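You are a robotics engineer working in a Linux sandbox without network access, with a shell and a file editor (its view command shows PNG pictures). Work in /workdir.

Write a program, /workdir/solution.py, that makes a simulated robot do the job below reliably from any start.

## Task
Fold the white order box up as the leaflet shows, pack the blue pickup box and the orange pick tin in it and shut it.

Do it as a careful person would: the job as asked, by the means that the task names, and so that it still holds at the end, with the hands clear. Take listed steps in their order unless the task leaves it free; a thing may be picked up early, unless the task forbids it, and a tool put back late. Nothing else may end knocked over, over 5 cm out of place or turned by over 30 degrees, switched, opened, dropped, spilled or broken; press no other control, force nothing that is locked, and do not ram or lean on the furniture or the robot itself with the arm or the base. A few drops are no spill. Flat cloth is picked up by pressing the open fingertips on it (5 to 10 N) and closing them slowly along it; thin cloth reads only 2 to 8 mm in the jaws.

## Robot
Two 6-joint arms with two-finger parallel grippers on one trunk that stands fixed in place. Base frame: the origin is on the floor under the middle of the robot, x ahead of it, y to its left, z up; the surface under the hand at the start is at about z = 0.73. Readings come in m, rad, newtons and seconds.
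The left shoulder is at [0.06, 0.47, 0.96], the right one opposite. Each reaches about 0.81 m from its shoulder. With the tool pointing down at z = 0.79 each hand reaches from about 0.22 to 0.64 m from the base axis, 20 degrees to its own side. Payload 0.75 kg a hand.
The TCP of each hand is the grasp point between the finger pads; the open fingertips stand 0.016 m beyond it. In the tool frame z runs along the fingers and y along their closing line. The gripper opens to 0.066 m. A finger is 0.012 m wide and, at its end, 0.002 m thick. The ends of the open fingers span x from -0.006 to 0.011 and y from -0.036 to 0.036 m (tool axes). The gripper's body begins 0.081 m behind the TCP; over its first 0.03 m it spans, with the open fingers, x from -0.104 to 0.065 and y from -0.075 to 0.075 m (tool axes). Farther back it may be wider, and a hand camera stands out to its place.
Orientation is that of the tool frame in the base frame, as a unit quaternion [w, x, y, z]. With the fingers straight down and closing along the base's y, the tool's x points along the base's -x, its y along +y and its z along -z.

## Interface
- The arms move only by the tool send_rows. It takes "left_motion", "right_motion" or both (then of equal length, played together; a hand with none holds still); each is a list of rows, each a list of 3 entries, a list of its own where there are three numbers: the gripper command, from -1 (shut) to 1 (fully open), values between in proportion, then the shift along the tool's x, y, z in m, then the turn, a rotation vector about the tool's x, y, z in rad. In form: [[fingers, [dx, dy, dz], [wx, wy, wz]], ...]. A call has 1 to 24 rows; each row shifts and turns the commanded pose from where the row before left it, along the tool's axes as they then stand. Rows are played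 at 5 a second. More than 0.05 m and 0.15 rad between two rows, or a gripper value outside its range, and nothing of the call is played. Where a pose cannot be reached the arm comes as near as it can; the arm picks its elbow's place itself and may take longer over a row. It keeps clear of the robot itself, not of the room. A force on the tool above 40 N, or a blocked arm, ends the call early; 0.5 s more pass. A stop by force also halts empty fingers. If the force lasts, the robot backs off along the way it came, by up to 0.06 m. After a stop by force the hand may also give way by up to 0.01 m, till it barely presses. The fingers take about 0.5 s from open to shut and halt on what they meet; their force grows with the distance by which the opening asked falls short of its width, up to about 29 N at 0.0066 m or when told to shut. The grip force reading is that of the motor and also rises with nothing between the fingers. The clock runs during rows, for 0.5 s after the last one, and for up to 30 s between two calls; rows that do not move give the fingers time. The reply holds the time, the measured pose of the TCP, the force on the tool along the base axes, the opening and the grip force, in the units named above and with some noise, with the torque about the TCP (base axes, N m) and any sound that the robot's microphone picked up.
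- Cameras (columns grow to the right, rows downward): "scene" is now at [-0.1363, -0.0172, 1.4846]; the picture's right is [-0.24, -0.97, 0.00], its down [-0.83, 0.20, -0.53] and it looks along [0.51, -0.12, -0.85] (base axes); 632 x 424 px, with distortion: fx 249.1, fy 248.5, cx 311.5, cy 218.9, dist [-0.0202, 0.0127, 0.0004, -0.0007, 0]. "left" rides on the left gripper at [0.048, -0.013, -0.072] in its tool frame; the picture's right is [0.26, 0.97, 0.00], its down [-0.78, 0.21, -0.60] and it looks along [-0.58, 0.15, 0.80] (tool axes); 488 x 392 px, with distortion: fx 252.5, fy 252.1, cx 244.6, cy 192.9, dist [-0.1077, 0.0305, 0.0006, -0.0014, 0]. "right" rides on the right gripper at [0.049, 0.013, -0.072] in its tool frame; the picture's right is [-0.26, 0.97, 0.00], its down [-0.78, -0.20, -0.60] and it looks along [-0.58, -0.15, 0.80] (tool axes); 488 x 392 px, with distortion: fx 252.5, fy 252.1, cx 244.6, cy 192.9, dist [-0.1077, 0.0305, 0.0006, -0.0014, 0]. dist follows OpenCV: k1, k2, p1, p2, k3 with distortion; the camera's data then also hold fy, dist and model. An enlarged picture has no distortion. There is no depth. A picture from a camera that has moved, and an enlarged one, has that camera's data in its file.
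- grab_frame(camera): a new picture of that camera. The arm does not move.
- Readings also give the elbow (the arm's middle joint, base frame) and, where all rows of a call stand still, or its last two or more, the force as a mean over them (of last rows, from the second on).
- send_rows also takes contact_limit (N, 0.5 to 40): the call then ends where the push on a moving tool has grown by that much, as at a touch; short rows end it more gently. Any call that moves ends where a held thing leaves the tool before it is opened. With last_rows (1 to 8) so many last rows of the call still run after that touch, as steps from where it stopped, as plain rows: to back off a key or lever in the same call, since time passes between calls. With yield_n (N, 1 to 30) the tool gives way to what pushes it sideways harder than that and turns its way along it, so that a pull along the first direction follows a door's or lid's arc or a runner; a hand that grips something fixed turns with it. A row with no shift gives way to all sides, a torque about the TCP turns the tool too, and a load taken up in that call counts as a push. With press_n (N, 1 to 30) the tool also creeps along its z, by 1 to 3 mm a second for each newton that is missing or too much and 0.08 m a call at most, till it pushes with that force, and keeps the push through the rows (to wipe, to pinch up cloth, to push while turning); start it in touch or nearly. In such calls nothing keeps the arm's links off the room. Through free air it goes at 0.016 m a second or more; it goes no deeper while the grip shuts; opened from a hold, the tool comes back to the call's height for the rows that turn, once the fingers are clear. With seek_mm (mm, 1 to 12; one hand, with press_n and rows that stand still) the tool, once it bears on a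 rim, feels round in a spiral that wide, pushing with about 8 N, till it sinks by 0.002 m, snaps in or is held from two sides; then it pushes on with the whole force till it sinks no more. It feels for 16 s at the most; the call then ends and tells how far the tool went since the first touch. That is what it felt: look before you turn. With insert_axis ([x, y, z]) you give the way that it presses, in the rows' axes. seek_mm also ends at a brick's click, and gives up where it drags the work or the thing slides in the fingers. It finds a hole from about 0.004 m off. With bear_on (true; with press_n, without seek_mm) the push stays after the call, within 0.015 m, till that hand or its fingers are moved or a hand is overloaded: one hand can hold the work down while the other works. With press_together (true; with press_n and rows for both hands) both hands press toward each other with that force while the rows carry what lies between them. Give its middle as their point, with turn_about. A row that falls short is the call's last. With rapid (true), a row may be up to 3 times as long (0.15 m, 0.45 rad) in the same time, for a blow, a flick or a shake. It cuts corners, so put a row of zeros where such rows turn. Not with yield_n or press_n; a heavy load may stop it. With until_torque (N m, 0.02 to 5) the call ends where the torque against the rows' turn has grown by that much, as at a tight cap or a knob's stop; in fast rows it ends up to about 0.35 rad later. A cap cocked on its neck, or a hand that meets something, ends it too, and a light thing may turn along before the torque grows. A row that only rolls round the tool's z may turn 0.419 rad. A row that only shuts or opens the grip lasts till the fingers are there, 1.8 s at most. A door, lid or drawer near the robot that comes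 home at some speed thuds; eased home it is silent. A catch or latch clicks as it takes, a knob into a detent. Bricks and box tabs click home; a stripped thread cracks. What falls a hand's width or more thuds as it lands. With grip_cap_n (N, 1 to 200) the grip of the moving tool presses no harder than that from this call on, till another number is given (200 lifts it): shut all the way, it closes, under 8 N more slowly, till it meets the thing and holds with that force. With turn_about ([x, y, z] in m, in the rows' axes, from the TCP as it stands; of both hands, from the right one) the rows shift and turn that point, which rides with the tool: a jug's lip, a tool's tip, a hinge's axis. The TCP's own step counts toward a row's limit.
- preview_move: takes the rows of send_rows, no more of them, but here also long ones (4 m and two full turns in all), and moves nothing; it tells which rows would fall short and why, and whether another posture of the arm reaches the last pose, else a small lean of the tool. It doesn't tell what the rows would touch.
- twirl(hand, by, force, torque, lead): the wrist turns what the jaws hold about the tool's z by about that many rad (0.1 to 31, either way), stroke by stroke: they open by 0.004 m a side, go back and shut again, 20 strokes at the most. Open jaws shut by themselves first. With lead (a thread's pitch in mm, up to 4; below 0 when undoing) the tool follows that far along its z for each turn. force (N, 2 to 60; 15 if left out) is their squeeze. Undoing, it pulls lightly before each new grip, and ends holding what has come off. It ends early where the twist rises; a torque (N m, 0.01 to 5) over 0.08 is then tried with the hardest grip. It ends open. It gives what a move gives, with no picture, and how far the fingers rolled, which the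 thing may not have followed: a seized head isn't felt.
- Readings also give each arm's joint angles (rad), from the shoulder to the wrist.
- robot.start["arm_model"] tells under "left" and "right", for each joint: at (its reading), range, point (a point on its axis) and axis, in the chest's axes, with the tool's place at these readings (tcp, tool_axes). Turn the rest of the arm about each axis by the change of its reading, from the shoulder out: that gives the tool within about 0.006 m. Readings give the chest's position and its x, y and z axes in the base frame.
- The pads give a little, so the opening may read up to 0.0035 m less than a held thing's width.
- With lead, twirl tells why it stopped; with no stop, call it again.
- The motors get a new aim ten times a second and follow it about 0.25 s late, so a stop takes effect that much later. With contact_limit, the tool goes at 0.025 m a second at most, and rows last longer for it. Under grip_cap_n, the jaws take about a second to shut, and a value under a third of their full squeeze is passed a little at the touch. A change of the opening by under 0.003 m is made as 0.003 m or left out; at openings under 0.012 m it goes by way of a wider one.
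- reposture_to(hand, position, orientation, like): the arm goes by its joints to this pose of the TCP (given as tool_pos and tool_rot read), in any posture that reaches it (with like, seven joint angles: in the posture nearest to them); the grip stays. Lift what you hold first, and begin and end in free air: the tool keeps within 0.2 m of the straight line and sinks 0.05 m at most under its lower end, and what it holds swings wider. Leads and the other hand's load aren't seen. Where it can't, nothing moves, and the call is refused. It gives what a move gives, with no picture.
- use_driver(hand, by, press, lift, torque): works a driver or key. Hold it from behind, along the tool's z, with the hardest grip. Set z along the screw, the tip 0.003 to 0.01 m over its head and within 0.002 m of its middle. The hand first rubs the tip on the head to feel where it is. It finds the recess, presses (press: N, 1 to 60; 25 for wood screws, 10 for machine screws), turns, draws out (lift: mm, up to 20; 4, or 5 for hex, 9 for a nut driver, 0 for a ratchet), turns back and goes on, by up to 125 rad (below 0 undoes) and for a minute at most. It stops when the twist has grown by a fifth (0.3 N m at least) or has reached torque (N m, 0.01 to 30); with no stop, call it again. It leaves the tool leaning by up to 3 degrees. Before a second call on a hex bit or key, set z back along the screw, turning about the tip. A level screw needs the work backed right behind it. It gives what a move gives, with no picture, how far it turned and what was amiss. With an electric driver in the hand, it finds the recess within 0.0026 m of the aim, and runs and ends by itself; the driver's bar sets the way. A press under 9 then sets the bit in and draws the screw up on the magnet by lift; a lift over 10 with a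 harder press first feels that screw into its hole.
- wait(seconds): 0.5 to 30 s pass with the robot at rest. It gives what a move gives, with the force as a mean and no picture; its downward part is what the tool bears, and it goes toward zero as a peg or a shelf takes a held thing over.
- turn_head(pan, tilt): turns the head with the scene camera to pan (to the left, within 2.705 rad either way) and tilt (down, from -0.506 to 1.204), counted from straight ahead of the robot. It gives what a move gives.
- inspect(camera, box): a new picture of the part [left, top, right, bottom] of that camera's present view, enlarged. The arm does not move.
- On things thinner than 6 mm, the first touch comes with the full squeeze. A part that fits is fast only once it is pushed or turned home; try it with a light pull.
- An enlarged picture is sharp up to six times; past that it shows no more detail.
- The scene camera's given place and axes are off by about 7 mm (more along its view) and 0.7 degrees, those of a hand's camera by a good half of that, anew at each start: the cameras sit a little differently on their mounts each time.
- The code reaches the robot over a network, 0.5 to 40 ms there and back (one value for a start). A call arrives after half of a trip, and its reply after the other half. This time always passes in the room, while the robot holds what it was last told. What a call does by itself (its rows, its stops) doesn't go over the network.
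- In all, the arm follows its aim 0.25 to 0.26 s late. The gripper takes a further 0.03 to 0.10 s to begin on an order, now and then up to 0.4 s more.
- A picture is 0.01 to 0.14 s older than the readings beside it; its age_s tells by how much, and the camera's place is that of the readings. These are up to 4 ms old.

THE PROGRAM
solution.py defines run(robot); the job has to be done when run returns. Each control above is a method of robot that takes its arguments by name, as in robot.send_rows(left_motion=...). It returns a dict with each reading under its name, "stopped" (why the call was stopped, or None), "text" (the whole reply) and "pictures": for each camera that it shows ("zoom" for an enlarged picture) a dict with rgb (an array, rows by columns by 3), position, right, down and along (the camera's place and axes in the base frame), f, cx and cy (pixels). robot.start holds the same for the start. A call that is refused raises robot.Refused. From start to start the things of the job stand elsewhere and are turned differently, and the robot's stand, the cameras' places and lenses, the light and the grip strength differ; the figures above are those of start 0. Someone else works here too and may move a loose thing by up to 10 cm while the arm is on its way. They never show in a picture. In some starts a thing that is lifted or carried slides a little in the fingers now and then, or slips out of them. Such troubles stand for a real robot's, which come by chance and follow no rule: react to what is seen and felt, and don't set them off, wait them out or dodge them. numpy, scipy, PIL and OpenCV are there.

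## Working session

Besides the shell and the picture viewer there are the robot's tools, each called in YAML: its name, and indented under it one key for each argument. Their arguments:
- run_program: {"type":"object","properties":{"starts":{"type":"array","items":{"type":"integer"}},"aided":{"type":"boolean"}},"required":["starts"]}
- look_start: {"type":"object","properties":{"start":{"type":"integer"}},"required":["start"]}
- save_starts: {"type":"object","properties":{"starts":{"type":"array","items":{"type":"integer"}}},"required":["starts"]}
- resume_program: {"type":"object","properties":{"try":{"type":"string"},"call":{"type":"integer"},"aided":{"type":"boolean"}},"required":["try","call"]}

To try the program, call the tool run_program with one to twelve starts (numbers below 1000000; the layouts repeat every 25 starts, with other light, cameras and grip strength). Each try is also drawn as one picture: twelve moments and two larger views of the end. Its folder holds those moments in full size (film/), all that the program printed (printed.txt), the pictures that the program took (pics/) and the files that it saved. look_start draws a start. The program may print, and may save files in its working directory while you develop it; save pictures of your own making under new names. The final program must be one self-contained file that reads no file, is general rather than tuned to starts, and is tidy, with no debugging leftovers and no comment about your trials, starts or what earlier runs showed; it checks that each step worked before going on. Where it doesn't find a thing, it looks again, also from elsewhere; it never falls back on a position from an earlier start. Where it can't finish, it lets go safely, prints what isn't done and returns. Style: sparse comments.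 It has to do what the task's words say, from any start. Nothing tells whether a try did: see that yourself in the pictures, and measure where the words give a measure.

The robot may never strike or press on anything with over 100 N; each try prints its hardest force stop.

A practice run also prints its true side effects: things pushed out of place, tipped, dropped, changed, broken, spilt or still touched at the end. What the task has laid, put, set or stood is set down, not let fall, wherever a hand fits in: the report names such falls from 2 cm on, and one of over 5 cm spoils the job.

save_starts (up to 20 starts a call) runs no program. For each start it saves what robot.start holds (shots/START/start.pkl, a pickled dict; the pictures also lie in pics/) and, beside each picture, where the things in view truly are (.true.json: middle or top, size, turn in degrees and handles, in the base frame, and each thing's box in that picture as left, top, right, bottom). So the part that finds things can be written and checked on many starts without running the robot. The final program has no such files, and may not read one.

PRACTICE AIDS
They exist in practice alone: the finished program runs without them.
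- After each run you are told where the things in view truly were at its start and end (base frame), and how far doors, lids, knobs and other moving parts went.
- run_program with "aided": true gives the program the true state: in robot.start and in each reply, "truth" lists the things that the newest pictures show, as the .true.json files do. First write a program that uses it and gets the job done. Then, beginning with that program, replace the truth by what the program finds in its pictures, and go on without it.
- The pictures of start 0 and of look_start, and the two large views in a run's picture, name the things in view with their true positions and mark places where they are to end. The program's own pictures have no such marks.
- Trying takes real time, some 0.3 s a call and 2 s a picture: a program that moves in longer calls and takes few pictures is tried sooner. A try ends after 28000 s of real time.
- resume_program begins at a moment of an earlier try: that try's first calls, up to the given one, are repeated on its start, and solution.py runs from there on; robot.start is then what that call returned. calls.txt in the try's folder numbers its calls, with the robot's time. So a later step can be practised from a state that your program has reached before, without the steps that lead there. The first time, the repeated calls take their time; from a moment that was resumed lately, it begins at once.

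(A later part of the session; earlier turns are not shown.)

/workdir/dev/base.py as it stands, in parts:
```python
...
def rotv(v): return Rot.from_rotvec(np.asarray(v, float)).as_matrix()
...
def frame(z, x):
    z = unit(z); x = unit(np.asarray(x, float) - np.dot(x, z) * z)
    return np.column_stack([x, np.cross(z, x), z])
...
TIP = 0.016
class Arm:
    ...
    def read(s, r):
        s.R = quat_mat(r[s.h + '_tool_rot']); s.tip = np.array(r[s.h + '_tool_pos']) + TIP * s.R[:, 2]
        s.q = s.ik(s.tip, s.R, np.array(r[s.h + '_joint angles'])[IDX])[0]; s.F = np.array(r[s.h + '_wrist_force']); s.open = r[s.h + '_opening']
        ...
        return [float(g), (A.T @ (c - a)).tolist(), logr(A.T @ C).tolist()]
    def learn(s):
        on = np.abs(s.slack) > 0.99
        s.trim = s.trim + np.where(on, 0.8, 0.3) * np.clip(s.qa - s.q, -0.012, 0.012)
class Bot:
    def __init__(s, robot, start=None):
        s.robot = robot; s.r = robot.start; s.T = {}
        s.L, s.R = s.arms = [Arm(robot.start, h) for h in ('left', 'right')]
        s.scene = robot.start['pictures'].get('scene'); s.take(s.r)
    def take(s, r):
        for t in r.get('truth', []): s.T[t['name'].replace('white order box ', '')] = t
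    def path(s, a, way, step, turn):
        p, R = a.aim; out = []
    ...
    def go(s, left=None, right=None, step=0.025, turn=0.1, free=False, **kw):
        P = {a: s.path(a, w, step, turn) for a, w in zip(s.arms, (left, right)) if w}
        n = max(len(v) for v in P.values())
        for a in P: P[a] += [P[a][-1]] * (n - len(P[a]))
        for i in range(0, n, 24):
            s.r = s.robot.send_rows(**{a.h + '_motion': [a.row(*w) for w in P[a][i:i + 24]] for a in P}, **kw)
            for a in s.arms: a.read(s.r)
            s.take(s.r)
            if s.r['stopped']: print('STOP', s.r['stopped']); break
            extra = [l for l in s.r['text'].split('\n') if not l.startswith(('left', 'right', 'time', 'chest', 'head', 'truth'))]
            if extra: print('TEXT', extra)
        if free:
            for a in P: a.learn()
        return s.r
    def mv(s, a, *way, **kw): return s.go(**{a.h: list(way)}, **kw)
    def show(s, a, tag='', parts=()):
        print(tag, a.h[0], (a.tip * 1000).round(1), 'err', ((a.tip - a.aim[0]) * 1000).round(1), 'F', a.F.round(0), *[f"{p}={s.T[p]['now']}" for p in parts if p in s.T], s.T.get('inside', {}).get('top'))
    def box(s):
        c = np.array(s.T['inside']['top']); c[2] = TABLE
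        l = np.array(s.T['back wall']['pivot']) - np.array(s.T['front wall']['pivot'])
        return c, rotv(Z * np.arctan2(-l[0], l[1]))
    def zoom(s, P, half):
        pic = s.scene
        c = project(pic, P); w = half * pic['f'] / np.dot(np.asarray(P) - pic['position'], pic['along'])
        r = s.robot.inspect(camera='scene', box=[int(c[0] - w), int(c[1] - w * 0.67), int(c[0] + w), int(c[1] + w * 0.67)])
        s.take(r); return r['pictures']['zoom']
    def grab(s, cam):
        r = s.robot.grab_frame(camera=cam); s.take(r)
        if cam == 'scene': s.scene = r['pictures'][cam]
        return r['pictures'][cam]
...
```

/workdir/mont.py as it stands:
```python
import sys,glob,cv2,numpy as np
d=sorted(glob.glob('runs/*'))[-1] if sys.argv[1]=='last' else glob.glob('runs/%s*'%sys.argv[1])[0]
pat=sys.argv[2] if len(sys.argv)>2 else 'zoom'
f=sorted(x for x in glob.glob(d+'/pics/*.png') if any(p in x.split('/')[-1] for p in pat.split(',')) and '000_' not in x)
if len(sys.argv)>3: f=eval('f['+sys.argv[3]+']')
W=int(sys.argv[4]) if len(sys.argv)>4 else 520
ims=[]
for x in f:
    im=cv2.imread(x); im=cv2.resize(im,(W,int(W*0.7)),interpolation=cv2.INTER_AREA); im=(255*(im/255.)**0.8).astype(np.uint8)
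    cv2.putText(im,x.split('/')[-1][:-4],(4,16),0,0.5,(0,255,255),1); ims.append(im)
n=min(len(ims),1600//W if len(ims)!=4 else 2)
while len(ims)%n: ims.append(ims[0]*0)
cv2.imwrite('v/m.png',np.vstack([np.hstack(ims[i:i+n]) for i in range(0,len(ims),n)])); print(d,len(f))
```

run_program:
  starts: [14]

```text
start 14: the program ran to its end; ended at 7 s after 13 calls; force stops 0; side effects: none; picture: runs/009_start14/film.png
truly, at the start (base frame, m): white order box middle [0.416, 0.069, 0.731], turned -7.0 degrees; blue pickup box middle [0.453, -0.248, 0.749], turned 21.0 degrees; white order box inside top [0.416, 0.071, 0.733], turned -7.0 degrees; orange pick tin middle [0.48, -0.33, 0.747], turned 13.0 degrees; order board middle [0.466, -0.288, 0.734], turned 18.0 degrees; white order box inner wall middle [0.396, -0.108, 0.731], turned to 0.0 degrees (shut 90.0, open 0.0); white order box wall top middle [0.399, -0.08, 0.731], turned to -0.0 degrees (shut 90.0, open 0.0); white order box front wall middle [0.402, -0.052, 0.731], turned to -0.0 degrees (shut 90.0, open 0.0); white order box right front ear middle [0.518, -0.066, 0.731], turned to -0.0 degrees (shut 90.0, open 0.0); white order box left side middle [0.3, 0.082, 0.731], turned to 0.0 degrees (shut 90.0, open 0.0); white order box left back ear middle [0.314, 0.203, 0.731], turned to 0.0 degrees (shut 90.0, open 0.0); white order box left front ear middle [0.286, -0.04, 0.731], turned to -0.0 degrees (shut 90.0, open 0.0); white order box back wall middle [0.43, 0.19, 0.731], turned to -0.0 degrees (shut 90.0, open 0.0); white order box right side middle [0.532, 0.056, 0.731], turned to 0.0 degrees (shut 90.0, open 0.0); white order box left lid wing middle [0.338,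 0.321, 0.731], turned to 0.0 degrees (shut 90.0, open 0.0); white order box right back ear middle [0.546, 0.176, 0.731], turned to 0.0 degrees (shut 90.0, open 0.0)
truly, at the end (base frame, m): white order box middle [0.416, 0.069, 0.731], turned -7.0 degrees; blue pickup box middle [0.453, -0.248, 0.749], turned 21.0 degrees; white order box inside top [0.416, 0.071, 0.733], turned -7.0 degrees; orange pick tin middle [0.48, -0.33, 0.747], turned 13.0 degrees; white order box left side middle [0.3, 0.082, 0.731], turned to 0.0 degrees (shut 90.0, open 0.0); white order box left back ear middle [0.314, 0.203, 0.731], turned to 0.0 degrees (shut 90.0, open 0.0); white order box left front ear middle [0.286, -0.04, 0.731], turned to -0.0 degrees (shut 90.0, open 0.0); white order box back wall middle [0.43, 0.19, 0.731], turned to -0.0 degrees (shut 90.0, open 0.0); white order box left lid wing middle [0.338, 0.321, 0.731], turned to 0.0 degrees (shut 90.0, open 0.0); white order box front wall middle [0.402, -0.052, 0.731], turned to -0.0 degrees (shut 90.0, open 0.0); order board middle [0.466, -0.288, 0.734], turned 18.0 degrees; white order box wall top middle [0.399, -0.08, 0.731], turned to -0.0 degrees (shut 90.0, open 0.0); white order box lid middle [0.443, 0.306, 0.731], turned to 0.0 degrees (shut 90.0, open 0.0); white order box inner wall middle [0.396, -0.108, 0.731], turned to 0.0 degrees (shut 90.0, open 0.0); white order box right side middle [0.532, 0.056, 0.731], turned to 0.0 degrees (shut 90.0, open 0.0); white order box right back ear middle [0.546, 0.176, 0.731], turned to 0.0 degrees (shut 90.0, open 0.0)
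truly, parts that move: white order box inner wall turns from 90 (shut) to 0 (open) degrees: 0 at the start, 0 to 0 on the way, 0 at the end; white order box wall top turns from 90 (shut) to 0 (open) degrees: -0 at the start, -0 to -0 on the way, -0 at the end; white order box front wall turns from 90 (shut) to 0 (open) degrees: -0 at the start, -0 to -0 on the way, -0 at the end; white order box right front ear turns from 90 (shut) to 0 (open) degrees: -0 at the start, -0 to -0 on the way, -0 at the end; white order box left side turns from 90 (shut) to 0 (open) degrees: 0 at the start, 0 to 0 on the way, 0 at the end; white order box left back ear turns from 90 (shut) to 0 (open) degrees: 0 at the start, 0 to 0 on the way, 0 at the end; white order box left front ear turns from 90 (shut) to 0 (open) degrees: -0 at the start, -0 to -0 on the way, -0 at the end; white order box back wall turns from 90 (shut) to 0 (open) degrees: -0 at the start, -0 to -0 on the way, -0 at the end
{'stopped': None, 'text': "left hand would fall short: row 10, 11, 12, 13, 14, 15, 16 (row 10: the arm would meet the robot's body; short by 0.012 m and 0.0 rad; no clear posture reaches the last pose from here; it does with the tool turned by [0.07, 0.506, -0.122] rad about the base axes)", 'left hand would fall short': "row 10, 11, 12, 13, 14, 15, 16 (row 10: the arm would meet the robot's body; short by 0.012 m and 0.0 rad; no clear posture reaches the last pose from here; it does with the tool turned by [0.07, 0.506, -0.122] rad about the base axes)", 'pictures': {}}
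0.26 [0, 0, -1] [0, 1, 0] every row is in reach
0.28 [0, 0, -1] [0, 1, 0] every row is in reach
0.3 [0, 0, -1] [0, 1, 0] every row is in reach
0.24 [0, 0, -1] [-1, 0, 0] every row is in reach
0.26 [0, 0, -1] [-1, 0, 0] every row is in reach
0.28 [0, 0, -1] [-1, 0, 0] every row is in reach
0.26 [0, -1, -1] [-1, 0, 0] every row is in reach
0.26 [0.3, -1, -1] [0, 1, 0] left hand would fall short: row 7, 8, 9, 10, 11, 12, 13, 14, 15, 16 (row 7: joint 6 at its end (1 is at the shoulder); short by 0.009 m and 0.0 rad; no clear posture reaches the last pose from here; it does with the tool turned by [0.052, 0.192, -0.175] rad about the base axes)
0.26 [0.3, -1, -0.6] [0, 1, 0] left hand would fall short: row 1, 7, 8, 9, 10, 11, 12, 13, 14, 15, 16 (row 1: the arm can't take that pose from this posture; short by 0.044 m and 0.524 rad; no clear posture reaches the last pose from here; it does with the tool turned by [0.105, 0.14, -0.192] rad about the base axes)
0.28 [0.4, 0, -1] [-1, 0, 0] every row is in reach
['time_s: 6.7', 'left_tool_pos: [0.2514, 0.1353, 0.8277]', 'left_tool_rot: [0.275, 0.701, 0.65, 0.104]', 'left_wrist_force: [0.4, -0.1, 2.7]', 'left_torque: [0.05, -0.07, 0.07]', 'left_opening: 0.0', 'left_grasp_force: 25.4', 'left_joint angles: [1.262, 0.23, 0.0, 2.299, -1.203, 0.447, 0.686]', 'left_elbow: [0.098, 0.3489, 1.2378]', "left hand out of reach, approached as far as the arm can: row 21 (row 21: the arm would meet the robot's body; short by 0.009 m and 0.0 rad)", "left joints allow a turn about the tool's z of: [3.665, -2.269]"] None
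```

```bash
cd /workdir; head -c 3000 $(ls -d runs/* | tail -1)/printed.txt
```

```text
{'stopped': None, 'text': "left hand would fall short: row 10, 11, 12, 13, 14, 15, 16 (row 10: the arm would meet the robot's body; short by 0.012 m and 0.0 rad; no clear posture reaches the last pose from here; it does with the tool turned by [0.07, 0.506, -0.122] rad about the base axes)", 'left hand would fall short': "row 10, 11, 12, 13, 14, 15, 16 (row 10: the arm would meet the robot's body; short by 0.012 m and 0.0 rad; no clear posture reaches the last pose from here; it does with the tool turned by [0.07, 0.506, -0.122] rad about the base axes)", 'pictures': {}}
0.26 [0, 0, -1] [0, 1, 0] every row is in reach
0.28 [0, 0, -1] [0, 1, 0] every row is in reach
0.3 [0, 0, -1] [0, 1, 0] every row is in reach
0.24 [0, 0, -1] [-1, 0, 0] every row is in reach
0.26 [0, 0, -1] [-1, 0, 0] every row is in reach
0.28 [0, 0, -1] [-1, 0, 0] every row is in reach
0.26 [0, -1, -1] [-1, 0, 0] every row is in reach
0.26 [0.3, -1, -1] [0, 1, 0] left hand would fall short: row 7, 8, 9, 10, 11, 12, 13, 14, 15, 16 (row 7: joint 6 at its end (1 is at the shoulder); short by 0.009 m and 0.0 rad; no clear posture reaches the last pose from here; it does with the tool turned by [0.052, 0.192, -0.175] rad about the base axes)
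0.26 [0.3, -1, -0.6] [0, 1, 0] left hand would fall short: row 1, 7, 8, 9, 10, 11, 12, 13, 14, 15, 16 (row 1: the arm can't take that pose from this posture; short by 0.044 m and 0.524 rad; no clear posture reaches the last pose from here; it does with the tool turned by [0.105, 0.14, -0.192] rad about the base axes)
0.28 [0.4, 0, -1] [-1, 0, 0] every row is in reach
['time_s: 6.7', 'left_tool_pos: [0.2514, 0.1353, 0.8277]', 'left_tool_rot: [0.275, 0.701, 0.65, 0.104]', 'left_wrist_force: [0.4, -0.1, 2.7]', 'left_torque: [0.05, -0.07, 0.07]', 'left_opening: 0.0', 'left_grasp_force: 25.4', 'left_joint angles: [1.262, 0.23, 0.0, 2.299, -1.203, 0.447, 0.686]', 'left_elbow: [0.098, 0.3489, 1.2378]', "left hand out of reach, approached as far as the arm can: row 21 (row 21: the arm would meet the robot's body; short by 0.009 m and 0.0 rad)", "left joints allow a turn about the tool's z of: [3.665, -2.269]"] None
```

```bash
cd /workdir
python3 - <<'E'
s=open('dev/base.py').read()
s=s.replace("if not l.startswith(('left', 'right', 'time', 'chest', 'head', 'truth'))]","if not l.startswith(('left_', 'right_', 'left joints', 'right joints', 'time', 'chest', 'head', 'truth'))]")
open('dev/base.py','w').write(s)
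E
cat > dev/e3.py <<'E'
def run(robot):
    b = Bot(robot); L, R = b.arms
    c, B = b.box(); W = lambda u, v, z: c + B @ np.array([u, v, z]) / 1000
    RR = B @ frame([0, 0.7, -1], [0, -1, 0]); RL = B @ frame([0.15, -0.1, -1], [0, 1, 0])
    off = RL[:, 1] * 0.033 * np.sign(RL[:, 1] @ B[:, 0]); F = lambda *a: W(*a) + off
    b.go(left=[(F(-160, 40, 150), RL, 1), (F(-160, 40, 30),)], right=[(W(10, -60, 150), RR, -1), (W(10, -60, 30),)], free=True)
    b.show(L); b.show(R)
    b.go(left=[(F(-160, 40, 12),)], right=[(W(10, -60, 15),)], free=True, step=0.01); b.show(L); b.show(R)
    b.go(left=[(F(-160, 40, -4),)], right=[(W(10, -60, -8),)], step=0.006); b.show(L); b.show(R)
    b.grab('right'); b.grab('left')
    for u in (-150, -143, -136):
        b.mv(L, (F(u, 40, -2),), step=0.004); b.show(L, u, ['left side'])
    for ph in (5, 10, 20, 30, 45, 60, 75, 90, 105, 120, 135):
        r = 44 - min(ph, 30) / 5; a = np.radians(ph)
        b.mv(L, (F(-91.5 - r * np.cos(a), 40, 1.5 + r * np.sin(a)),), step=0.004); b.show(L, ph, ['left side'])
        if ph in (20, 60, 120): b.grab('left')
    for ph in (120, 100, 80, 60, 40):
        r = 40; a = np.radians(ph)
        b.mv(L, (F(-91.5 - r * np.cos(a), 40, 1.5 + r * np.sin(a)),), step=0.006); b.show(L, ph, ['left side'])
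    b.mv(L, (F(-130, 40, 100),)); b.show(L, 'off', ['left side'])
    for i in range(3):
        b.take(robot.wait(seconds=3)); b.show(L, 'wait', ['left side'])
    b.zoom(W(-60, 0, 30), 0.2); b.show(L, 'wait', ['left side'])
E
cat dev/base.py dev/e3.py > solution.py; python3 mock.py 10 | grep -E "UNR|TOO|Err" | head
```

```text
(no output)
```

run_program:
  starts: [10]
  aided: true

```text
start 10: the program ran to its end; ended at 40 s after 32 calls; force stops 1, the hardest at 40 N; side effects: wj box is still touched; picture: runs/010_start10/film.png
truly, at the start (base frame, m): white order box middle [0.447, 0.113, 0.731], turned 2.0 degrees; blue pickup box middle [0.499, -0.257, 0.749], turned -179.0 degrees; white order box inside top [0.447, 0.115, 0.733], turned 2.0 degrees; orange pick tin middle [0.501, -0.17, 0.747], turned 173.0 degrees; white order box left side middle [0.33, 0.109, 0.731], turned to 0.0 degrees (shut 90.0, open 0.0); white order box inner wall middle [0.453, -0.065, 0.731], turned to 0.0 degrees (shut 90.0, open 0.0); order board middle [0.5, -0.215, 0.734], turned 178.0 degrees; white order box wall top middle [0.452, -0.037, 0.731], turned to -0.0 degrees (shut 90.0, open 0.0); white order box left front ear middle [0.335, -0.013, 0.731], turned to -0.0 degrees (shut 90.0, open 0.0); white order box left back ear middle [0.326, 0.23, 0.731], turned to 0.0 degrees (shut 90.0, open 0.0); white order box front wall middle [0.451, -0.009, 0.731], turned to -0.0 degrees (shut 90.0, open 0.0); white order box back wall middle [0.443, 0.235, 0.731], turned to -0.0 degrees (shut 90.0, open 0.0); white order box right front ear middle [0.568, -0.005, 0.731], turned to -0.0 degrees (shut 90.0, open 0.0); white order box left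 lid wing middle [0.332, 0.351, 0.731], turned to 0.0 degrees (shut 90.0, open 0.0); white order box right side middle [0.564, 0.117, 0.731], turned to 0.0 degrees (shut 90.0, open 0.0); white order box lid middle [0.438, 0.351, 0.731], turned to 0.0 degrees (shut 90.0, open 0.0)
truly, at the end (base frame, m): white order box middle [0.45, 0.117, 0.732], turned 2.0 degrees; blue pickup box middle [0.499, -0.257, 0.749], turned -179.0 degrees; white order box inside top [0.449, 0.118, 0.733], turned 2.0 degrees; orange pick tin middle [0.501, -0.17, 0.747], turned 173.0 degrees; white order box front wall middle [0.454, -0.005, 0.732], turned to 0.0 degrees (shut 90.0, open 0.0); white order box wall top middle [0.455, -0.033, 0.732], turned to -0.0 degrees (shut 90.0, open 0.0); white order box inner wall middle [0.456, -0.061, 0.732], turned to -0.0 degrees (shut 90.0, open 0.0); white order box right front ear middle [0.571, -0.001, 0.732], turned to 0.0 degrees (shut 90.0, open 0.0); white order box right side middle [0.566, 0.121, 0.732], turned to 0.0 degrees (shut 90.0, open 0.0); white order box left side middle [0.333, 0.112, 0.732], turned to 0.0 degrees (shut 90.0, open 0.0); white order box left front ear middle [0.338, -0.01, 0.732], turned to 0.0 degrees (shut 90.0, open 0.0); white order box left back ear middle [0.328, 0.233, 0.732], turned to 0.0 degrees (shut 90.0, open 0.0); white order box back wall middle [0.445, 0.238, 0.731], turned to -0.0 degrees (shut 90.0, open 0.0); white order box right back ear middle [0.561, 0.243, 0.732], turned to 0.0 degrees (shut 90.0, open 0.0); white order box left lid wing middle [0.334, 0.354, 0.732], turned to 0.0 degrees (shut 90.0, open 0.0); white order box lid middle [0.44, 0.355, 0.731], turned to 0.0 degrees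 (shut 90.0, open 0.0)
truly, parts that move: white order box left side turns from 90 (shut) to 0 (open) degrees: 0 at the start, 0 to 0 on the way, 0 at the end; white order box inner wall turns from 90 (shut) to 0 (open) degrees: 0 at the start, 0 to 0 on the way, -0 at the end; white order box wall top turns from 90 (shut) to 0 (open) degrees: -0 at the start, -0 to -0 on the way, -0 at the end; white order box left front ear turns from 90 (shut) to 0 (open) degrees: -0 at the start, -0 to -0 on the way, 0 at the end; white order box left back ear turns from 90 (shut) to 0 (open) degrees: 0 at the start, 0 to 0 on the way, 0 at the end; white order box front wall turns from 90 (shut) to 0 (open) degrees: -0 at the start, -0 to -0 on the way, 0 at the end; white order box back wall turns from 90 (shut) to 0 (open) degrees: -0 at the start, -0 to -0 on the way, -0 at the end; white order box right front ear turns from 90 (shut) to 0 (open) degrees: -0 at the start, -0 to -0 on the way, 0 at the end
0 [0.449, 0.118, 0.733]
TEXT ['stops so far: 1, the hardest at 40 N']
30 l [327.4 151.2 758.6] err [-26.4  -0.5   3.3] F [-3.  0. -7.] left side=0.0 [0.449, 0.118, 0.733]
TEXT ['stops so far: 1, the hardest at 40 N']
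45 l [334.1 151.6 765.7] err [-25.7  -0.3   2.5] F [-2. -1. -6.] left side=0.0 [0.449, 0.118, 0.733]
TEXT ['stops so far: 1, the hardest at 40 N']
60 l [341.6 150.5 772. ] err [-26.2  -1.7   2.7] F [-2.  2. -6.] left side=0.0 [0.449, 0.118, 0.733]
TEXT ['stops so far: 1, the hardest at 40 N']
75 l [349.9 152.5 773.5] err [-27.    0.    0.4] F [-7.  6.  2.] left side=0.0 [0.449, 0.118, 0.733]
TEXT ['stops so far: 1, the hardest at 40 N']
90 l [359.6 150.9 775. ] err [-27.1  -1.9   0.6] F [-7.  8.  2.] left side=0.0 [0.449, 0.118, 0.733]
TEXT ['stops so far: 1, the hardest at 40 N']
105 l [369.5 151.9 772.7] err [-27.   -1.3  -0.4] F [-6.  6.  3.] left side=0.0 [0.449, 0.118, 0.733]
TEXT ['stops so far: 1, the hardest at 40 N']
120 l [378.6 151.6 768.9] err [-27.1  -1.9  -0.4] F [-8.  6.  2.] left side=0.0 [0.449, 0.118, 0.733]
TEXT ['stops so far: 1, the hardest at 40 N']
135 l [387.  151.4 762.2] err [-26.6  -2.4  -1. ] F [-7.  7.  3.] left side=0.0 [0.449, 0.118, 0.733]
TEXT ['stops so far: 1, the hardest at 40 N']
120 l [378.7 152.3 769.5] err [-28.1  -1.2  -1.5] F [ 8. -7. -5.] left side=0.0 [0.449, 0.118, 0.733]
TEXT ['stops so far: 1, the hardest at 40 N']
100 l [368.  152.  775.4] err [-25.7  -1.   -0.3] F [ 9. -8. -4.] left side=0.0 [0.449, 0.118, 0.733]
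TEXT ['stops so far: 1, the hardest at 40 N']
80 l [352.9 151.7 776.5] err [-26.9  -0.9   0.8] F [ 7. -8. -5.] left side=0.0 [0.449, 0.118, 0.733]
TEXT ['stops so far: 1, the hardest at 40 N']
60 l [340.5 151.6 772.6] err [-26.2  -0.5   1.5] F [ 6. -8. -5.] left side=0.0 [0.449, 0.118, 0.733]
TEXT ['stops so far: 1, the hardest at 40 N']
40 l [329.3 154.1 761.9] err [-26.8   2.4  -0.2] F [ 2. -1.  3.] left side=0.0 [0.449, 0.118, 0.733]
TEXT ['stops so far: 1, the hardest at 40 N']
off l [325.  149.6 836.6] err [-23.2  -1.9   1.7] F [ 0. -0. -5.] left side=0.0 [0.449, 0.118, 0.733]
wait l [325.  149.6 836.6] err [-23.2  -1.9   1.7] F [ 0. -0. -5.] left side=0.0 [0.449, 0.118, 0.733]
wait l [325.  149.6 836.6] err [-23.2  -1.9   1.7] F [ 0. -0. -5.] left side=0.0 [0.449, 0.118, 0.733]
wait l [325.  149.6 836.6] err [-23.2  -1.9   1.7] F [ 0. -0. -5.] left side=0.0 [0.449, 0.118, 0.733]
wait l [325.  149.6 836.6] err [-23.2  -1.9   1.7] F [ 0. -0. -5.] left side=0.0 [0.449, 0.118, 0.733]
```

```bash
cd /workdir; python3 mont.py last left,right,zoom; head -12 $(ls -d runs/* | tail -1)/printed.txt
```

```text
runs/010_start10 6
 l [320.  152.5 765.1] err [1.7 2.2 0.2] F [-0. -2.  4.] [0.447, 0.115, 0.733]
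 r [462.   55.4 757.5] err [ 2.8 -0.  -2.5] F [-13. -11.   5.] [0.447, 0.115, 0.733]
 l [318.7 151.  747.5] err [0.4 0.6 0.6] F [ 1. -2.  3.] [0.447, 0.115, 0.733]
 r [465.7  59.1 753. ] err [6.5 3.7 8. ] F [2. 4. 3.] [0.447, 0.115, 0.733]
 l [317.3 153.2 735.1] err [-1.   2.8  4.2] F [-8. 12. 22.] [0.449, 0.118, 0.733]
 r [463.3  59.4 735.4] err [ 4.1  4.  13.4] F [-12. -11.  12.] [0.449, 0.118, 0.733]
-150 l [317.6 153.  734.2] err [-10.7   2.2   1.3] F [-16.  14.  19.] left side=0.0 [0.449, 0.118, 0.733]
-143 l [317.8 152.6 733.8] err [-17.5   1.7   0.9] F [-21.  18.  24.] left side=0.0 [0.449, 0.118, 0.733]
STOP stopped in row 2 (left hand): the force on the tool passed its limit at 40 N (the readings are from after the stop); the commanded pose is now the measured one
-136 l [317.3 152.2 733.7] err [-24.9   1.    0.8] F [ 1. -2.  2.] left side=0.0 [0.449, 0.118, 0.733]
TEXT ['stops so far: 1, the hardest at 40 N']
5 l [319.6 149.8 745.4] err [-24.4  -1.4   5.2] F [ 1. -3. -7.] left side=0.0 [0.449, 0.118, 0.733]
```

View /workdir/v/m.png

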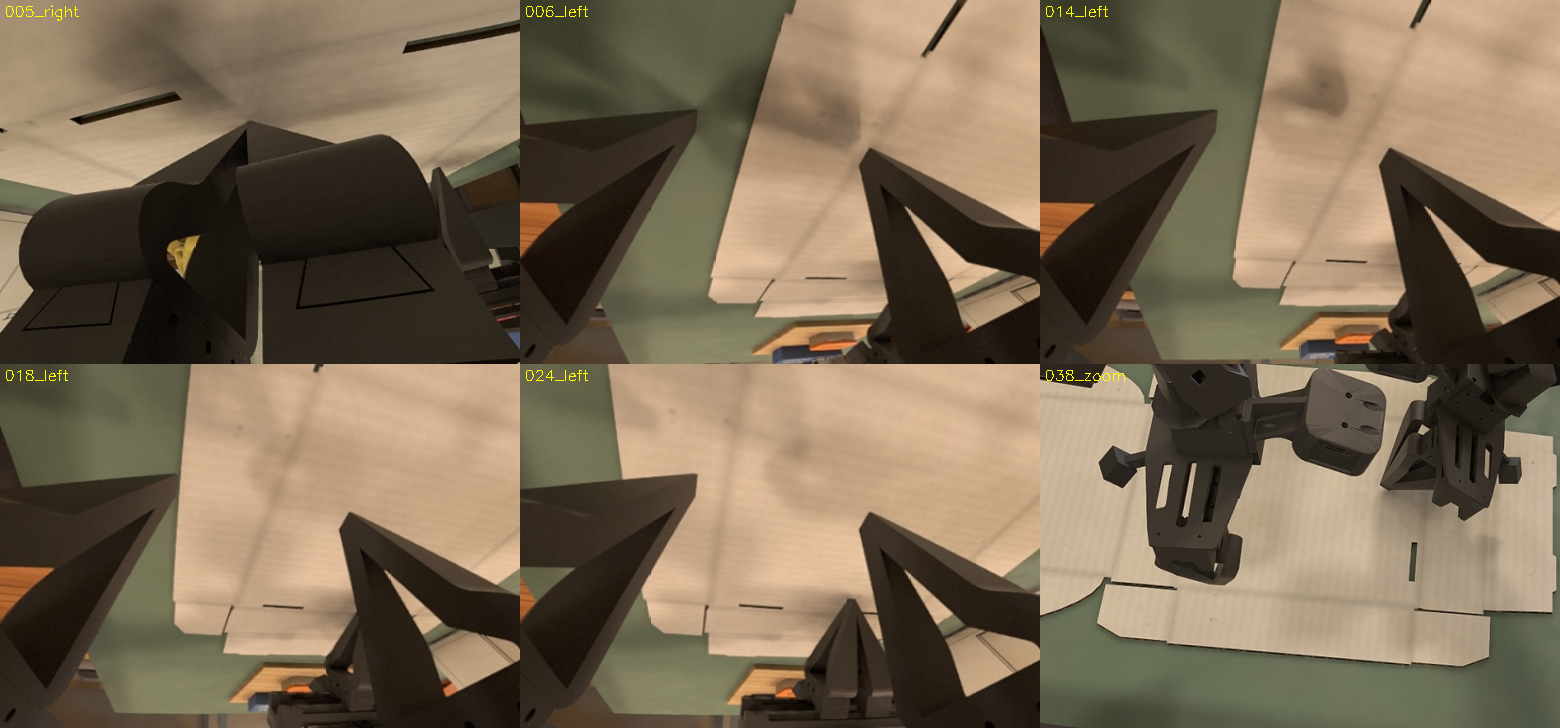

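```bash
cd /workdir
python3 - <<'E'
s=open('dev/base.py').read()
a=s.index("    def learn(s):"); b=s.index("class Bot:")
s=s[:a]+'''    def learn(s, q0):
        moved = (s.q - q0) * s.slack > 0.002
        s.trim = np.where(moved & (np.abs(s.slack) > 0.99), s.trim + np.clip(s.qa - s.q, -0.012, 0.012), s.trim)
        s.qa = s.q.copy()
    def relax(s):
        s.qa = s.q.copy(); s.slack[:] = 0; s.aim = (s.tip, s.R)
'''+s[b:]
s=s.replace("""        for i in range(0, n, 24):
            s.r = s.robot""","""        q0 = {a: a.q for a in P}
        for i in range(0, n, 24):
            s.r = s.robot""").replace("a.learn()","a.learn(q0[a])")
s=s.replace("if s.r['stopped']: print('STOP', s.r['stopped']); break","""if s.r['stopped']:
                print('STOP', s.r['stopped'])
                for a in P: a.cmd = (a.tip - TIP * a.R[:, 2], a.R); a.relax()
                break""").replace("'chest', 'head', 'truth'","'chest', 'head', 'truth', 'stops so'")
s=s.replace("    def show(s, a,","""    def touch(s, a, step=0.002, most=0.03):
        for i in range(int(most / step)):
            z = a.tip[2]
            s.mv(a, (a.aim[0] - Z * step,))
            if z - a.tip[2] < 0.3 * step and a.tip[2] - a.aim[0][2] > 0.002: return True
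        return False
    def show(s, a,""")
open('dev/base.py','w').write(s)
E
cat > dev/e3.py <<'E'
def run(robot):
    b = Bot(robot); L, R = b.arms
    c, B = b.box(); W = lambda u, v, z: c + B @ np.array([u, v, z]) / 1000
    RR = B @ frame([0, 0.7, -1], [0, -1, 0]); RL = B @ frame([0.1, -0.1, -1], [0, 1, 0])
    off = RL[:, 1] * 0.033 * np.sign(RL[:, 1] @ B[:, 0]); F = lambda *a: W(*a) + off
    b.go(left=[(F(-150, 40, 150), RL, 1), (F(-150, 40, 30),)], right=[(W(10, -60, 150), RR, -1), (W(10, -60, 30),)], free=True)
    for z in (16, 8):
        b.go(left=[(F(-150, 40, z),)], right=[(W(10, -60, z + 3),)], free=True, step=0.01); b.show(L); b.show(R)
    b.touch(R); b.show(R, 'touch'); b.mv(R, (R.aim[0] - Z * 0.008,)); b.show(R, 'press')
    b.touch(L); b.show(L, 'touch'); L.relax(); b.mv(L, L.aim); b.show(L, 'relax')
    b.grab('left')
    b.mv(L, (*L.aim, -0.2), (*L.aim, -0.2), (*L.aim, -0.2), (*L.aim, -0.2), grip_cap_n=4); b.show(L, 'close'); print(L.open, b.r['left_grasp_force'])
    b.grab('left')
    p0 = L.tip.copy(); e0 = W(-141.8, 40, 1.5)
    for ph in (5, 10, 20, 30, 45, 60, 75, 90, 105, 120, 135):
        r = 50.3 - min(ph, 30) / 5; a = np.radians(ph)
        b.mv(L, (p0 + W(-91.5 - r * np.cos(a), 40, 1.5 + r * np.sin(a)) - e0,), step=0.004); b.show(L, (ph, L.open), ['left side'])
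        if ph in (20, 60, 120): b.grab('left')
    for ph in (120, 100, 80, 60, 40):
        r = 40; a = np.radians(ph)
        b.mv(L, (p0 + W(-91.5 - r * np.cos(a), 40, 1.5 + r * np.sin(a)) - e0, None, 1), step=0.006); b.show(L, ph, ['left side'])
    b.mv(L, (F(-130, 40, 100),)); b.show(L, 'off', ['left side'])
    b.take(robot.wait(seconds=9)); b.show(L, 'wait', ['left side'])
    b.zoom(W(-60, 0, 30), 0.2); b.show(L, 'wait', ['left side'])
E
cat dev/base.py dev/e3.py > solution.py; python3 mock.py 10 | grep -E "UNR|TOO|Err" | head
```

```text
(no output)
```

run_program:
  starts: [10]
  aided: true

```text
start 10: the program ran to its end; ended at 47 s after 39 calls; force stops 0; side effects: wj box is still touched; picture: runs/011_start10/film.png
truly, at the start (base frame, m): white order box middle [0.447, 0.113, 0.731], turned 2.0 degrees; blue pickup box middle [0.499, -0.257, 0.749], turned -179.0 degrees; white order box inside top [0.447, 0.115, 0.733], turned 2.0 degrees; orange pick tin middle [0.501, -0.17, 0.747], turned 173.0 degrees; white order box left side middle [0.33, 0.109, 0.731], turned to 0.0 degrees (shut 90.0, open 0.0); white order box inner wall middle [0.453, -0.065, 0.731], turned to 0.0 degrees (shut 90.0, open 0.0); order board middle [0.5, -0.215, 0.734], turned 178.0 degrees; white order box wall top middle [0.452, -0.037, 0.731], turned to -0.0 degrees (shut 90.0, open 0.0); white order box left front ear middle [0.335, -0.013, 0.731], turned to -0.0 degrees (shut 90.0, open 0.0); white order box left back ear middle [0.326, 0.23, 0.731], turned to 0.0 degrees (shut 90.0, open 0.0); white order box front wall middle [0.451, -0.009, 0.731], turned to -0.0 degrees (shut 90.0, open 0.0); white order box back wall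 middle [0.443, 0.235, 0.731], turned to -0.0 degrees (shut 90.0, open 0.0); white order box right front ear middle [0.568, -0.005, 0.731], turned to -0.0 degrees (shut 90.0, open 0.0); white order box left lid wing middle [0.332, 0.351, 0.731], turned to 0.0 degrees (shut 90.0, open 0.0); white order box right side middle [0.564, 0.117, 0.731], turned to 0.0 degrees (shut 90.0, open 0.0); white order box lid middle [0.438, 0.351, 0.731], turned to 0.0 degrees (shut 90.0, open 0.0)
truly, at the end (base frame, m): white order box middle [0.455, 0.117, 0.731], turned -1.0 degrees; blue pickup box middle [0.499, -0.257, 0.749], turned -179.0 degrees; white order box inside top [0.455, 0.119, 0.733], turned -1.0 degrees; orange pick tin middle [0.501, -0.17, 0.747], turned 173.0 degrees; white order box front wall middle [0.453, -0.004, 0.732], turned to 0.0 degrees (shut 90.0, open 0.0); white order box wall top middle [0.452, -0.033, 0.732], turned to -0.0 degrees (shut 90.0, open 0.0); white order box inner wall middle [0.452, -0.061, 0.732], turned to -0.0 degrees (shut 90.0, open 0.0); white order box right front ear middle [0.569, -0.007, 0.732], turned to 0.0 degrees (shut 90.0, open 0.0); white order box right side middle [0.572, 0.115, 0.732], turned to 0.0 degrees (shut 90.0, open 0.0); white order box left side middle [0.339, 0.12, 0.732], turned to 0.0 degrees (shut 90.0, open 0.0); white order box left front ear middle [0.336, -0.003, 0.732], turned to 0.0 degrees (shut 90.0, open 0.0); white order box left back ear middle [0.341, 0.241, 0.732], turned to 0.0 degrees (shut 90.0, open 0.0); white order box back wall middle [0.458, 0.239, 0.731], turned to -0.0 degrees (shut 90.0, open 0.0); white order box left lid wing middle [0.353, 0.361, 0.732], turned to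 0.0 degrees (shut 90.0, open 0.0); white order box lid middle [0.46, 0.356, 0.731], turned to 0.0 degrees (shut 90.0, open 0.0); order board middle [0.5, -0.215, 0.734], turned 178.0 degrees
truly, parts that move: white order box left side turns from 90 (shut) to 0 (open) degrees: 0 at the start, 0 to 0 on the way, 0 at the end; white order box inner wall turns from 90 (shut) to 0 (open) degrees: 0 at the start, 0 to 0 on the way, -0 at the end; white order box wall top turns from 90 (shut) to 0 (open) degrees: -0 at the start, -0 to -0 on the way, -0 at the end; white order box left front ear turns from 90 (shut) to 0 (open) degrees: -0 at the start, -0 to -0 on the way, 0 at the end; white order box left back ear turns from 90 (shut) to 0 (open) degrees: 0 at the start, 0 to 0 on the way, 0 at the end; white order box front wall turns from 90 (shut) to 0 (open) degrees: -0 at the start, -0 to -0 on the way, 0 at the end; white order box back wall turns from 90 (shut) to 0 (open) degrees: -0 at the start, -0 to -0 on the way, -0 at the end; white order box right front ear turns from 90 (shut) to 0 (open) degrees: -0 at the start, -0 to -0 on the way, 0 at the end
3]
 r [459.   55.6 744.8] err [-0.2  0.2  3.8] F [-9. -9.  4.] [0.447, 0.115, 0.733]
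touch r [462.2  56.8 737.3] err [3.  1.4 2.3] F [-4. -3.  3.] [0.447, 0.115, 0.733]
press r [463.2  58.5 735.6] err [4.1 3.1 8.6] F [-12. -12.  11.] [0.448, 0.117, 0.733]
touch l [328.  152.8 732.8] err [-0.5  2.1  3.6] F [-6.  6. 16.] [0.448, 0.117, 0.733]
relax l [327.9 152.6 732.9] err [-0.1 -0.2  0.1] F [-0. -1.  0.] [0.448, 0.118, 0.733]
close l [327.3 152.5 733.1] err [-0.6 -0.3  0.3] F [-2.  0. -0.] [0.455, 0.119, 0.733]
0.0274 0.7
(5, 0.0273) l [328.7 150.9 740.5] err [ 0.2 -1.6  3.1] F [-0.  1. -7.] left side=0.0 [0.455, 0.119, 0.733]
(10, 0.0273) l [332.  151.6 744.3] err [ 1.9 -1.   2.8] F [-2.  0. -6.] left side=0.0 [0.455, 0.119, 0.733]
(20, 0.0273) l [335.1 151.6 751.4] err [ 0.9 -1.1  2.5] F [-2. -0. -6.] left side=0.0 [0.455, 0.119, 0.733]
(30, 0.0273) l [340.6 152.2 757.7] err [ 1.3 -0.7  2.5] F [-2.  0. -5.] left side=0.0 [0.455, 0.119, 0.733]
(45, 0.0273) l [346.7 152.3 767. ] err [ 0.4 -0.9  2.6] F [-1. -1. -6.] left side=0.0 [0.455, 0.119, 0.733]
(60, 0.0273) l [356.8 153.2 773.6] err [ 1.4 -0.3  2.1] F [-2. -1. -7.] left side=0.0 [0.455, 0.119, 0.733]
(75, 0.0273) l [366.4 153.4 776.6] err [ 0.3 -0.5  0.7] F [-7.  6.  3.] left side=0.0 [0.455, 0.119, 0.733]
(90, 0.0273) l [378.6 154.  778. ] err [ 1.  -0.3  0.6] F [-7.  6.  3.] left side=0.0 [0.455, 0.119, 0.733]
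(105, 0.0273) l [389.9 154.5 777.3] err [ 0.8 -0.2  1.4] F [-8.  6.  2.] left side=0.0 [0.455, 0.119, 0.733]
(120, 0.0273) l [400.  153.9 772. ] err [ 0.3 -1.2  0.5] F [-9.  7.  2.] left side=0.0 [0.455, 0.119, 0.733]
(135, 0.0273) l [409.9 153.9 765.8] err [ 1.  -1.5  1.4] F [-9.  6.  2.] left side=0.0 [0.455, 0.119, 0.733]
120 l [398.3 154.8 767.6] err [ 0.7 -0.3 -0.1] F [ 9. -7. -6.] left side=0.0 [0.455, 0.119, 0.733]
100 l [385.7 154.7 773.4] err [1.2 0.2 0.9] F [ 9. -7. -5.] left side=0.0 [0.455, 0.119, 0.733]
80 l [372.6 154.1 773.3] err [2.  0.1 0.8] F [ 8. -7. -4.] left side=0.0 [0.455, 0.119, 0.733]
60 l [359.3 153.6 768.8] err [1.7 0.  1.1] F [ 8. -7. -6.] left side=0.0 [0.455, 0.119, 0.733]
40 l [348.7 152.8 758.9] err [ 1.8 -0.4  0.1] F [ 1. -2.  4.] left side=0.0 [0.455, 0.119, 0.733]
off l [348.5 149.4 835.9] err [ 0.  -2.   2.7] F [ 1.  1. -6.] left side=0.0 [0.455, 0.119, 0.733]
wait l [348.5 149.4 835.9] err [ 0.  -2.   2.7] F [ 1.  1. -6.] left side=0.0 [0.455, 0.119, 0.733]
wait l [348.5 149.4 835.9] err [ 0.  -2.   2.7] F [ 1.  1. -6.] left side=0.0 [0.455, 0.119, 0.733]
```

```bash
cd /workdir; python3 mont.py last left,right,zoom; head -12 $(ls -d runs/* | tail -1)/printed.txt
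```

```text
runs/011_start10 6
 l [325.6 149.7 748.7] err [-2.9 -1.  -0.5] F [-4.  6.  3.] [0.447, 0.115, 0.733]
 r [463.9  58.2 755.3] err [4.7 2.8 6.3] F [3. 4. 2.] [0.447, 0.115, 0.733]
 l [330.1 149.4 741.9] err [ 1.7 -1.3  0.6] F [-5.  5.  3.] [0.447, 0.115, 0.733]
 r [459.   55.6 744.8] err [-0.2  0.2  3.8] F [-9. -9.  4.] [0.447, 0.115, 0.733]
touch r [462.2  56.8 737.3] err [3.  1.4 2.3] F [-4. -3.  3.] [0.447, 0.115, 0.733]
press r [463.2  58.5 735.6] err [4.1 3.1 8.6] F [-12. -12.  11.] [0.448, 0.117, 0.733]
touch l [328.  152.8 732.8] err [-0.5  2.1  3.6] F [-6.  6. 16.] [0.448, 0.117, 0.733]
relax l [327.9 152.6 732.9] err [-0.1 -0.2  0.1] F [-0. -1.  0.] [0.448, 0.118, 0.733]
close l [327.3 152.5 733.1] err [-0.6 -0.3  0.3] F [-2.  0. -0.] [0.455, 0.119, 0.733]
0.0274 0.7
(5, 0.0273) l [328.7 150.9 740.5] err [ 0.2 -1.6  3.1] F [-0.  1. -7.] left side=0.0 [0.455, 0.119, 0.733]
(10, 0.0273) l [332.  151.6 744.3] err [ 1.9 -1.   2.8] F [-2.  0. -6.] left side=0.0 [0.455, 0.119, 0.733]
```

View /workdir/v/m.png

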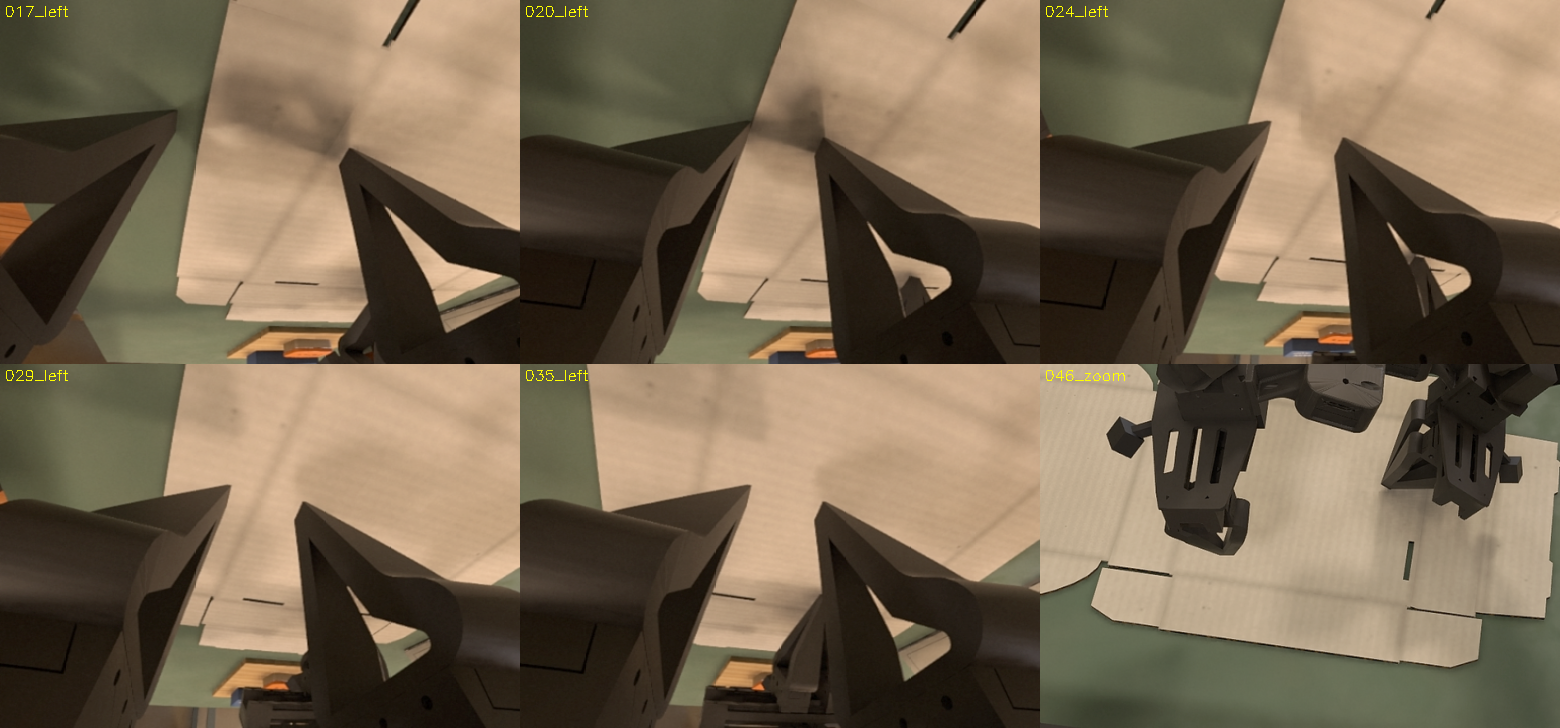

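```bash
cd /workdir; cat > dev/e3.py <<'E'
def run(robot):
    b = Bot(robot); L, R = b.arms
    c, B = b.box(); W = lambda u, v, z: c + B @ np.array([u, v, z]) / 1000
    RR = B @ frame([0, 0.7, -1], [0, -1, 0]); RL = B @ frame([0.1, -0.1, -1], [0, 1, 0])
    off = RL[:, 1] * 0.033 * np.sign(RL[:, 1] @ B[:, 0]); F = lambda *a: W(*a) + off
    b.go(left=[(F(-150, 20, 150), RL, 1), (F(-150, 20, 30),)], right=[(W(70, -10, 150), RR, -1), (W(70, -10, 30),)], free=True)
    for z in (16, 8):
        b.go(left=[(F(-150, 20, z),)], right=[(W(70, -10, z + 3),)], free=True, step=0.01)
    b.touch(R); b.show(R, 'touch'); b.mv(R, (R.aim[0] - Z * 0.022,), step=0.005); b.show(R, 'press')
    b.touch(L); L.relax(); b.mv(L, L.aim); b.show(L, 'relax')
    b.mv(L, (*L.aim, -1), (*L.aim, -1), (*L.aim, -1), (*L.aim, -1), grip_cap_n=4); b.show(L, 'close'); print(L.open, b.r['left_grasp_force'])
    b.grab('left')
    p0 = L.tip.copy(); e0 = W(-141.8, 20, 1.5)
    for ph in (5, 10, 20, 30, 45, 60, 75, 90, 105, 120, 135):
        r = 50.3; a = np.radians(ph)
        b.mv(L, (p0 + W(-91.5 - r * np.cos(a), 20, 1.5 + r * np.sin(a)) - e0,), step=0.004); b.show(L, (ph, L.open), ['left side'])
        if ph in (20, 60, 120): b.grab('left')
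    b.mv(L, (*L.aim, 1),(F(-130, 20, 100),)); b.show(L, 'off', ['left side'])
    b.take(robot.wait(seconds=9)); b.show(L, 'wait', ['left side'])
    b.mv(R, (R.tip + Z * 0.1,), (W(0, -250, 150),)); b.grab('scene')
    c, B = b.box()
    zs = []
    def ori(t): return B @ frame([-np.sin(np.radians(t)), -0.3, -np.cos(np.radians(t))], [0, 1, 0])
    for t in (8, -4):
        b.mv(L, (W(115, 20, 60), ori(t), 1), (W(115, 20, 20),), free=True); b.mv(L, (W(115, 20, 12),), free=True); b.touch(L)
        y = L.R[:, 1] * np.sign(L.R[:, 1] @ B[:, 0]); zs.append((np.degrees(np.arcsin(-y[2])), L.tip[2])); b.mv(L, (L.tip + Z * 0.01,))
    (t1, z1), (t2, z2) = zs; k = 0.034 * np.pi / 180
    t = (t1 + t2) / 2 - (z1 - z2) / (2 * k); print(zs, t)
    b.mv(L, (W(115, 20, 20), ori(t * 1.04 - 0.3)), free=True); b.mv(L, (W(115, 20, 10),), free=True); b.touch(L); b.mv(L, (L.aim[0] - Z * 0.008,), step=0.004); b.show(L, 'press')
    b.grab('left')
    b.mv(L, (*L.aim, -1), (*L.aim, -1), (*L.aim, -1), (*L.aim, -1), grip_cap_n=5); b.show(L, 'close'); print(L.open, b.r['left_grasp_force'])
    y = L.R[:, 1] * np.sign(L.R[:, 1] @ B[:, 0]); p0, R0 = L.aim; piv = p0 - y * L.open / 2
    for t in (3, 6, 10, 20, 30, 40):
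        Q = rotv(-B[:, 1] * np.radians(t))
        b.mv(L, (piv + Q @ y * L.open / 2, Q @ R0), turn=0.04); b.show(L, (t, L.open), ['right side'])
        if t in (10, 40): b.grab('left')
    b.mv(L, (*L.aim, 1), (*L.aim, 1), (L.tip + Z * 0.05,)); b.zoom(W(0, 0, 30), 0.2); b.show(L, 'off', ['right side', 'left side'])
E
cat dev/base.py dev/e3.py > solution.py; python3 mock.py 10 | grep -E "UNR|TOO|Err" | head
```

```text
UNREACH right [0.4947 0.0623 0.8931] 0.0096
UNREACH right [0.5022 0.0774 0.8887] 0.0307
UNREACH right [0.5098 0.0925 0.8844] 0.0522
UNREACH right [0.5173 0.1075 0.88  ] 0.0733
UNREACH right [0.5173 0.1075 0.856 ] 0.0882
UNREACH right [0.5173 0.1075 0.832 ] 0.1047
UNREACH right [0.5173 0.1075 0.808 ] 0.1186
UNREACH right [0.5173 0.1075 0.784 ] 0.1245
UNREACH right [0.5173 0.1075 0.76  ] 0.1121
UNREACH right [0.5173 0.1075 0.7545] 0.2532
```

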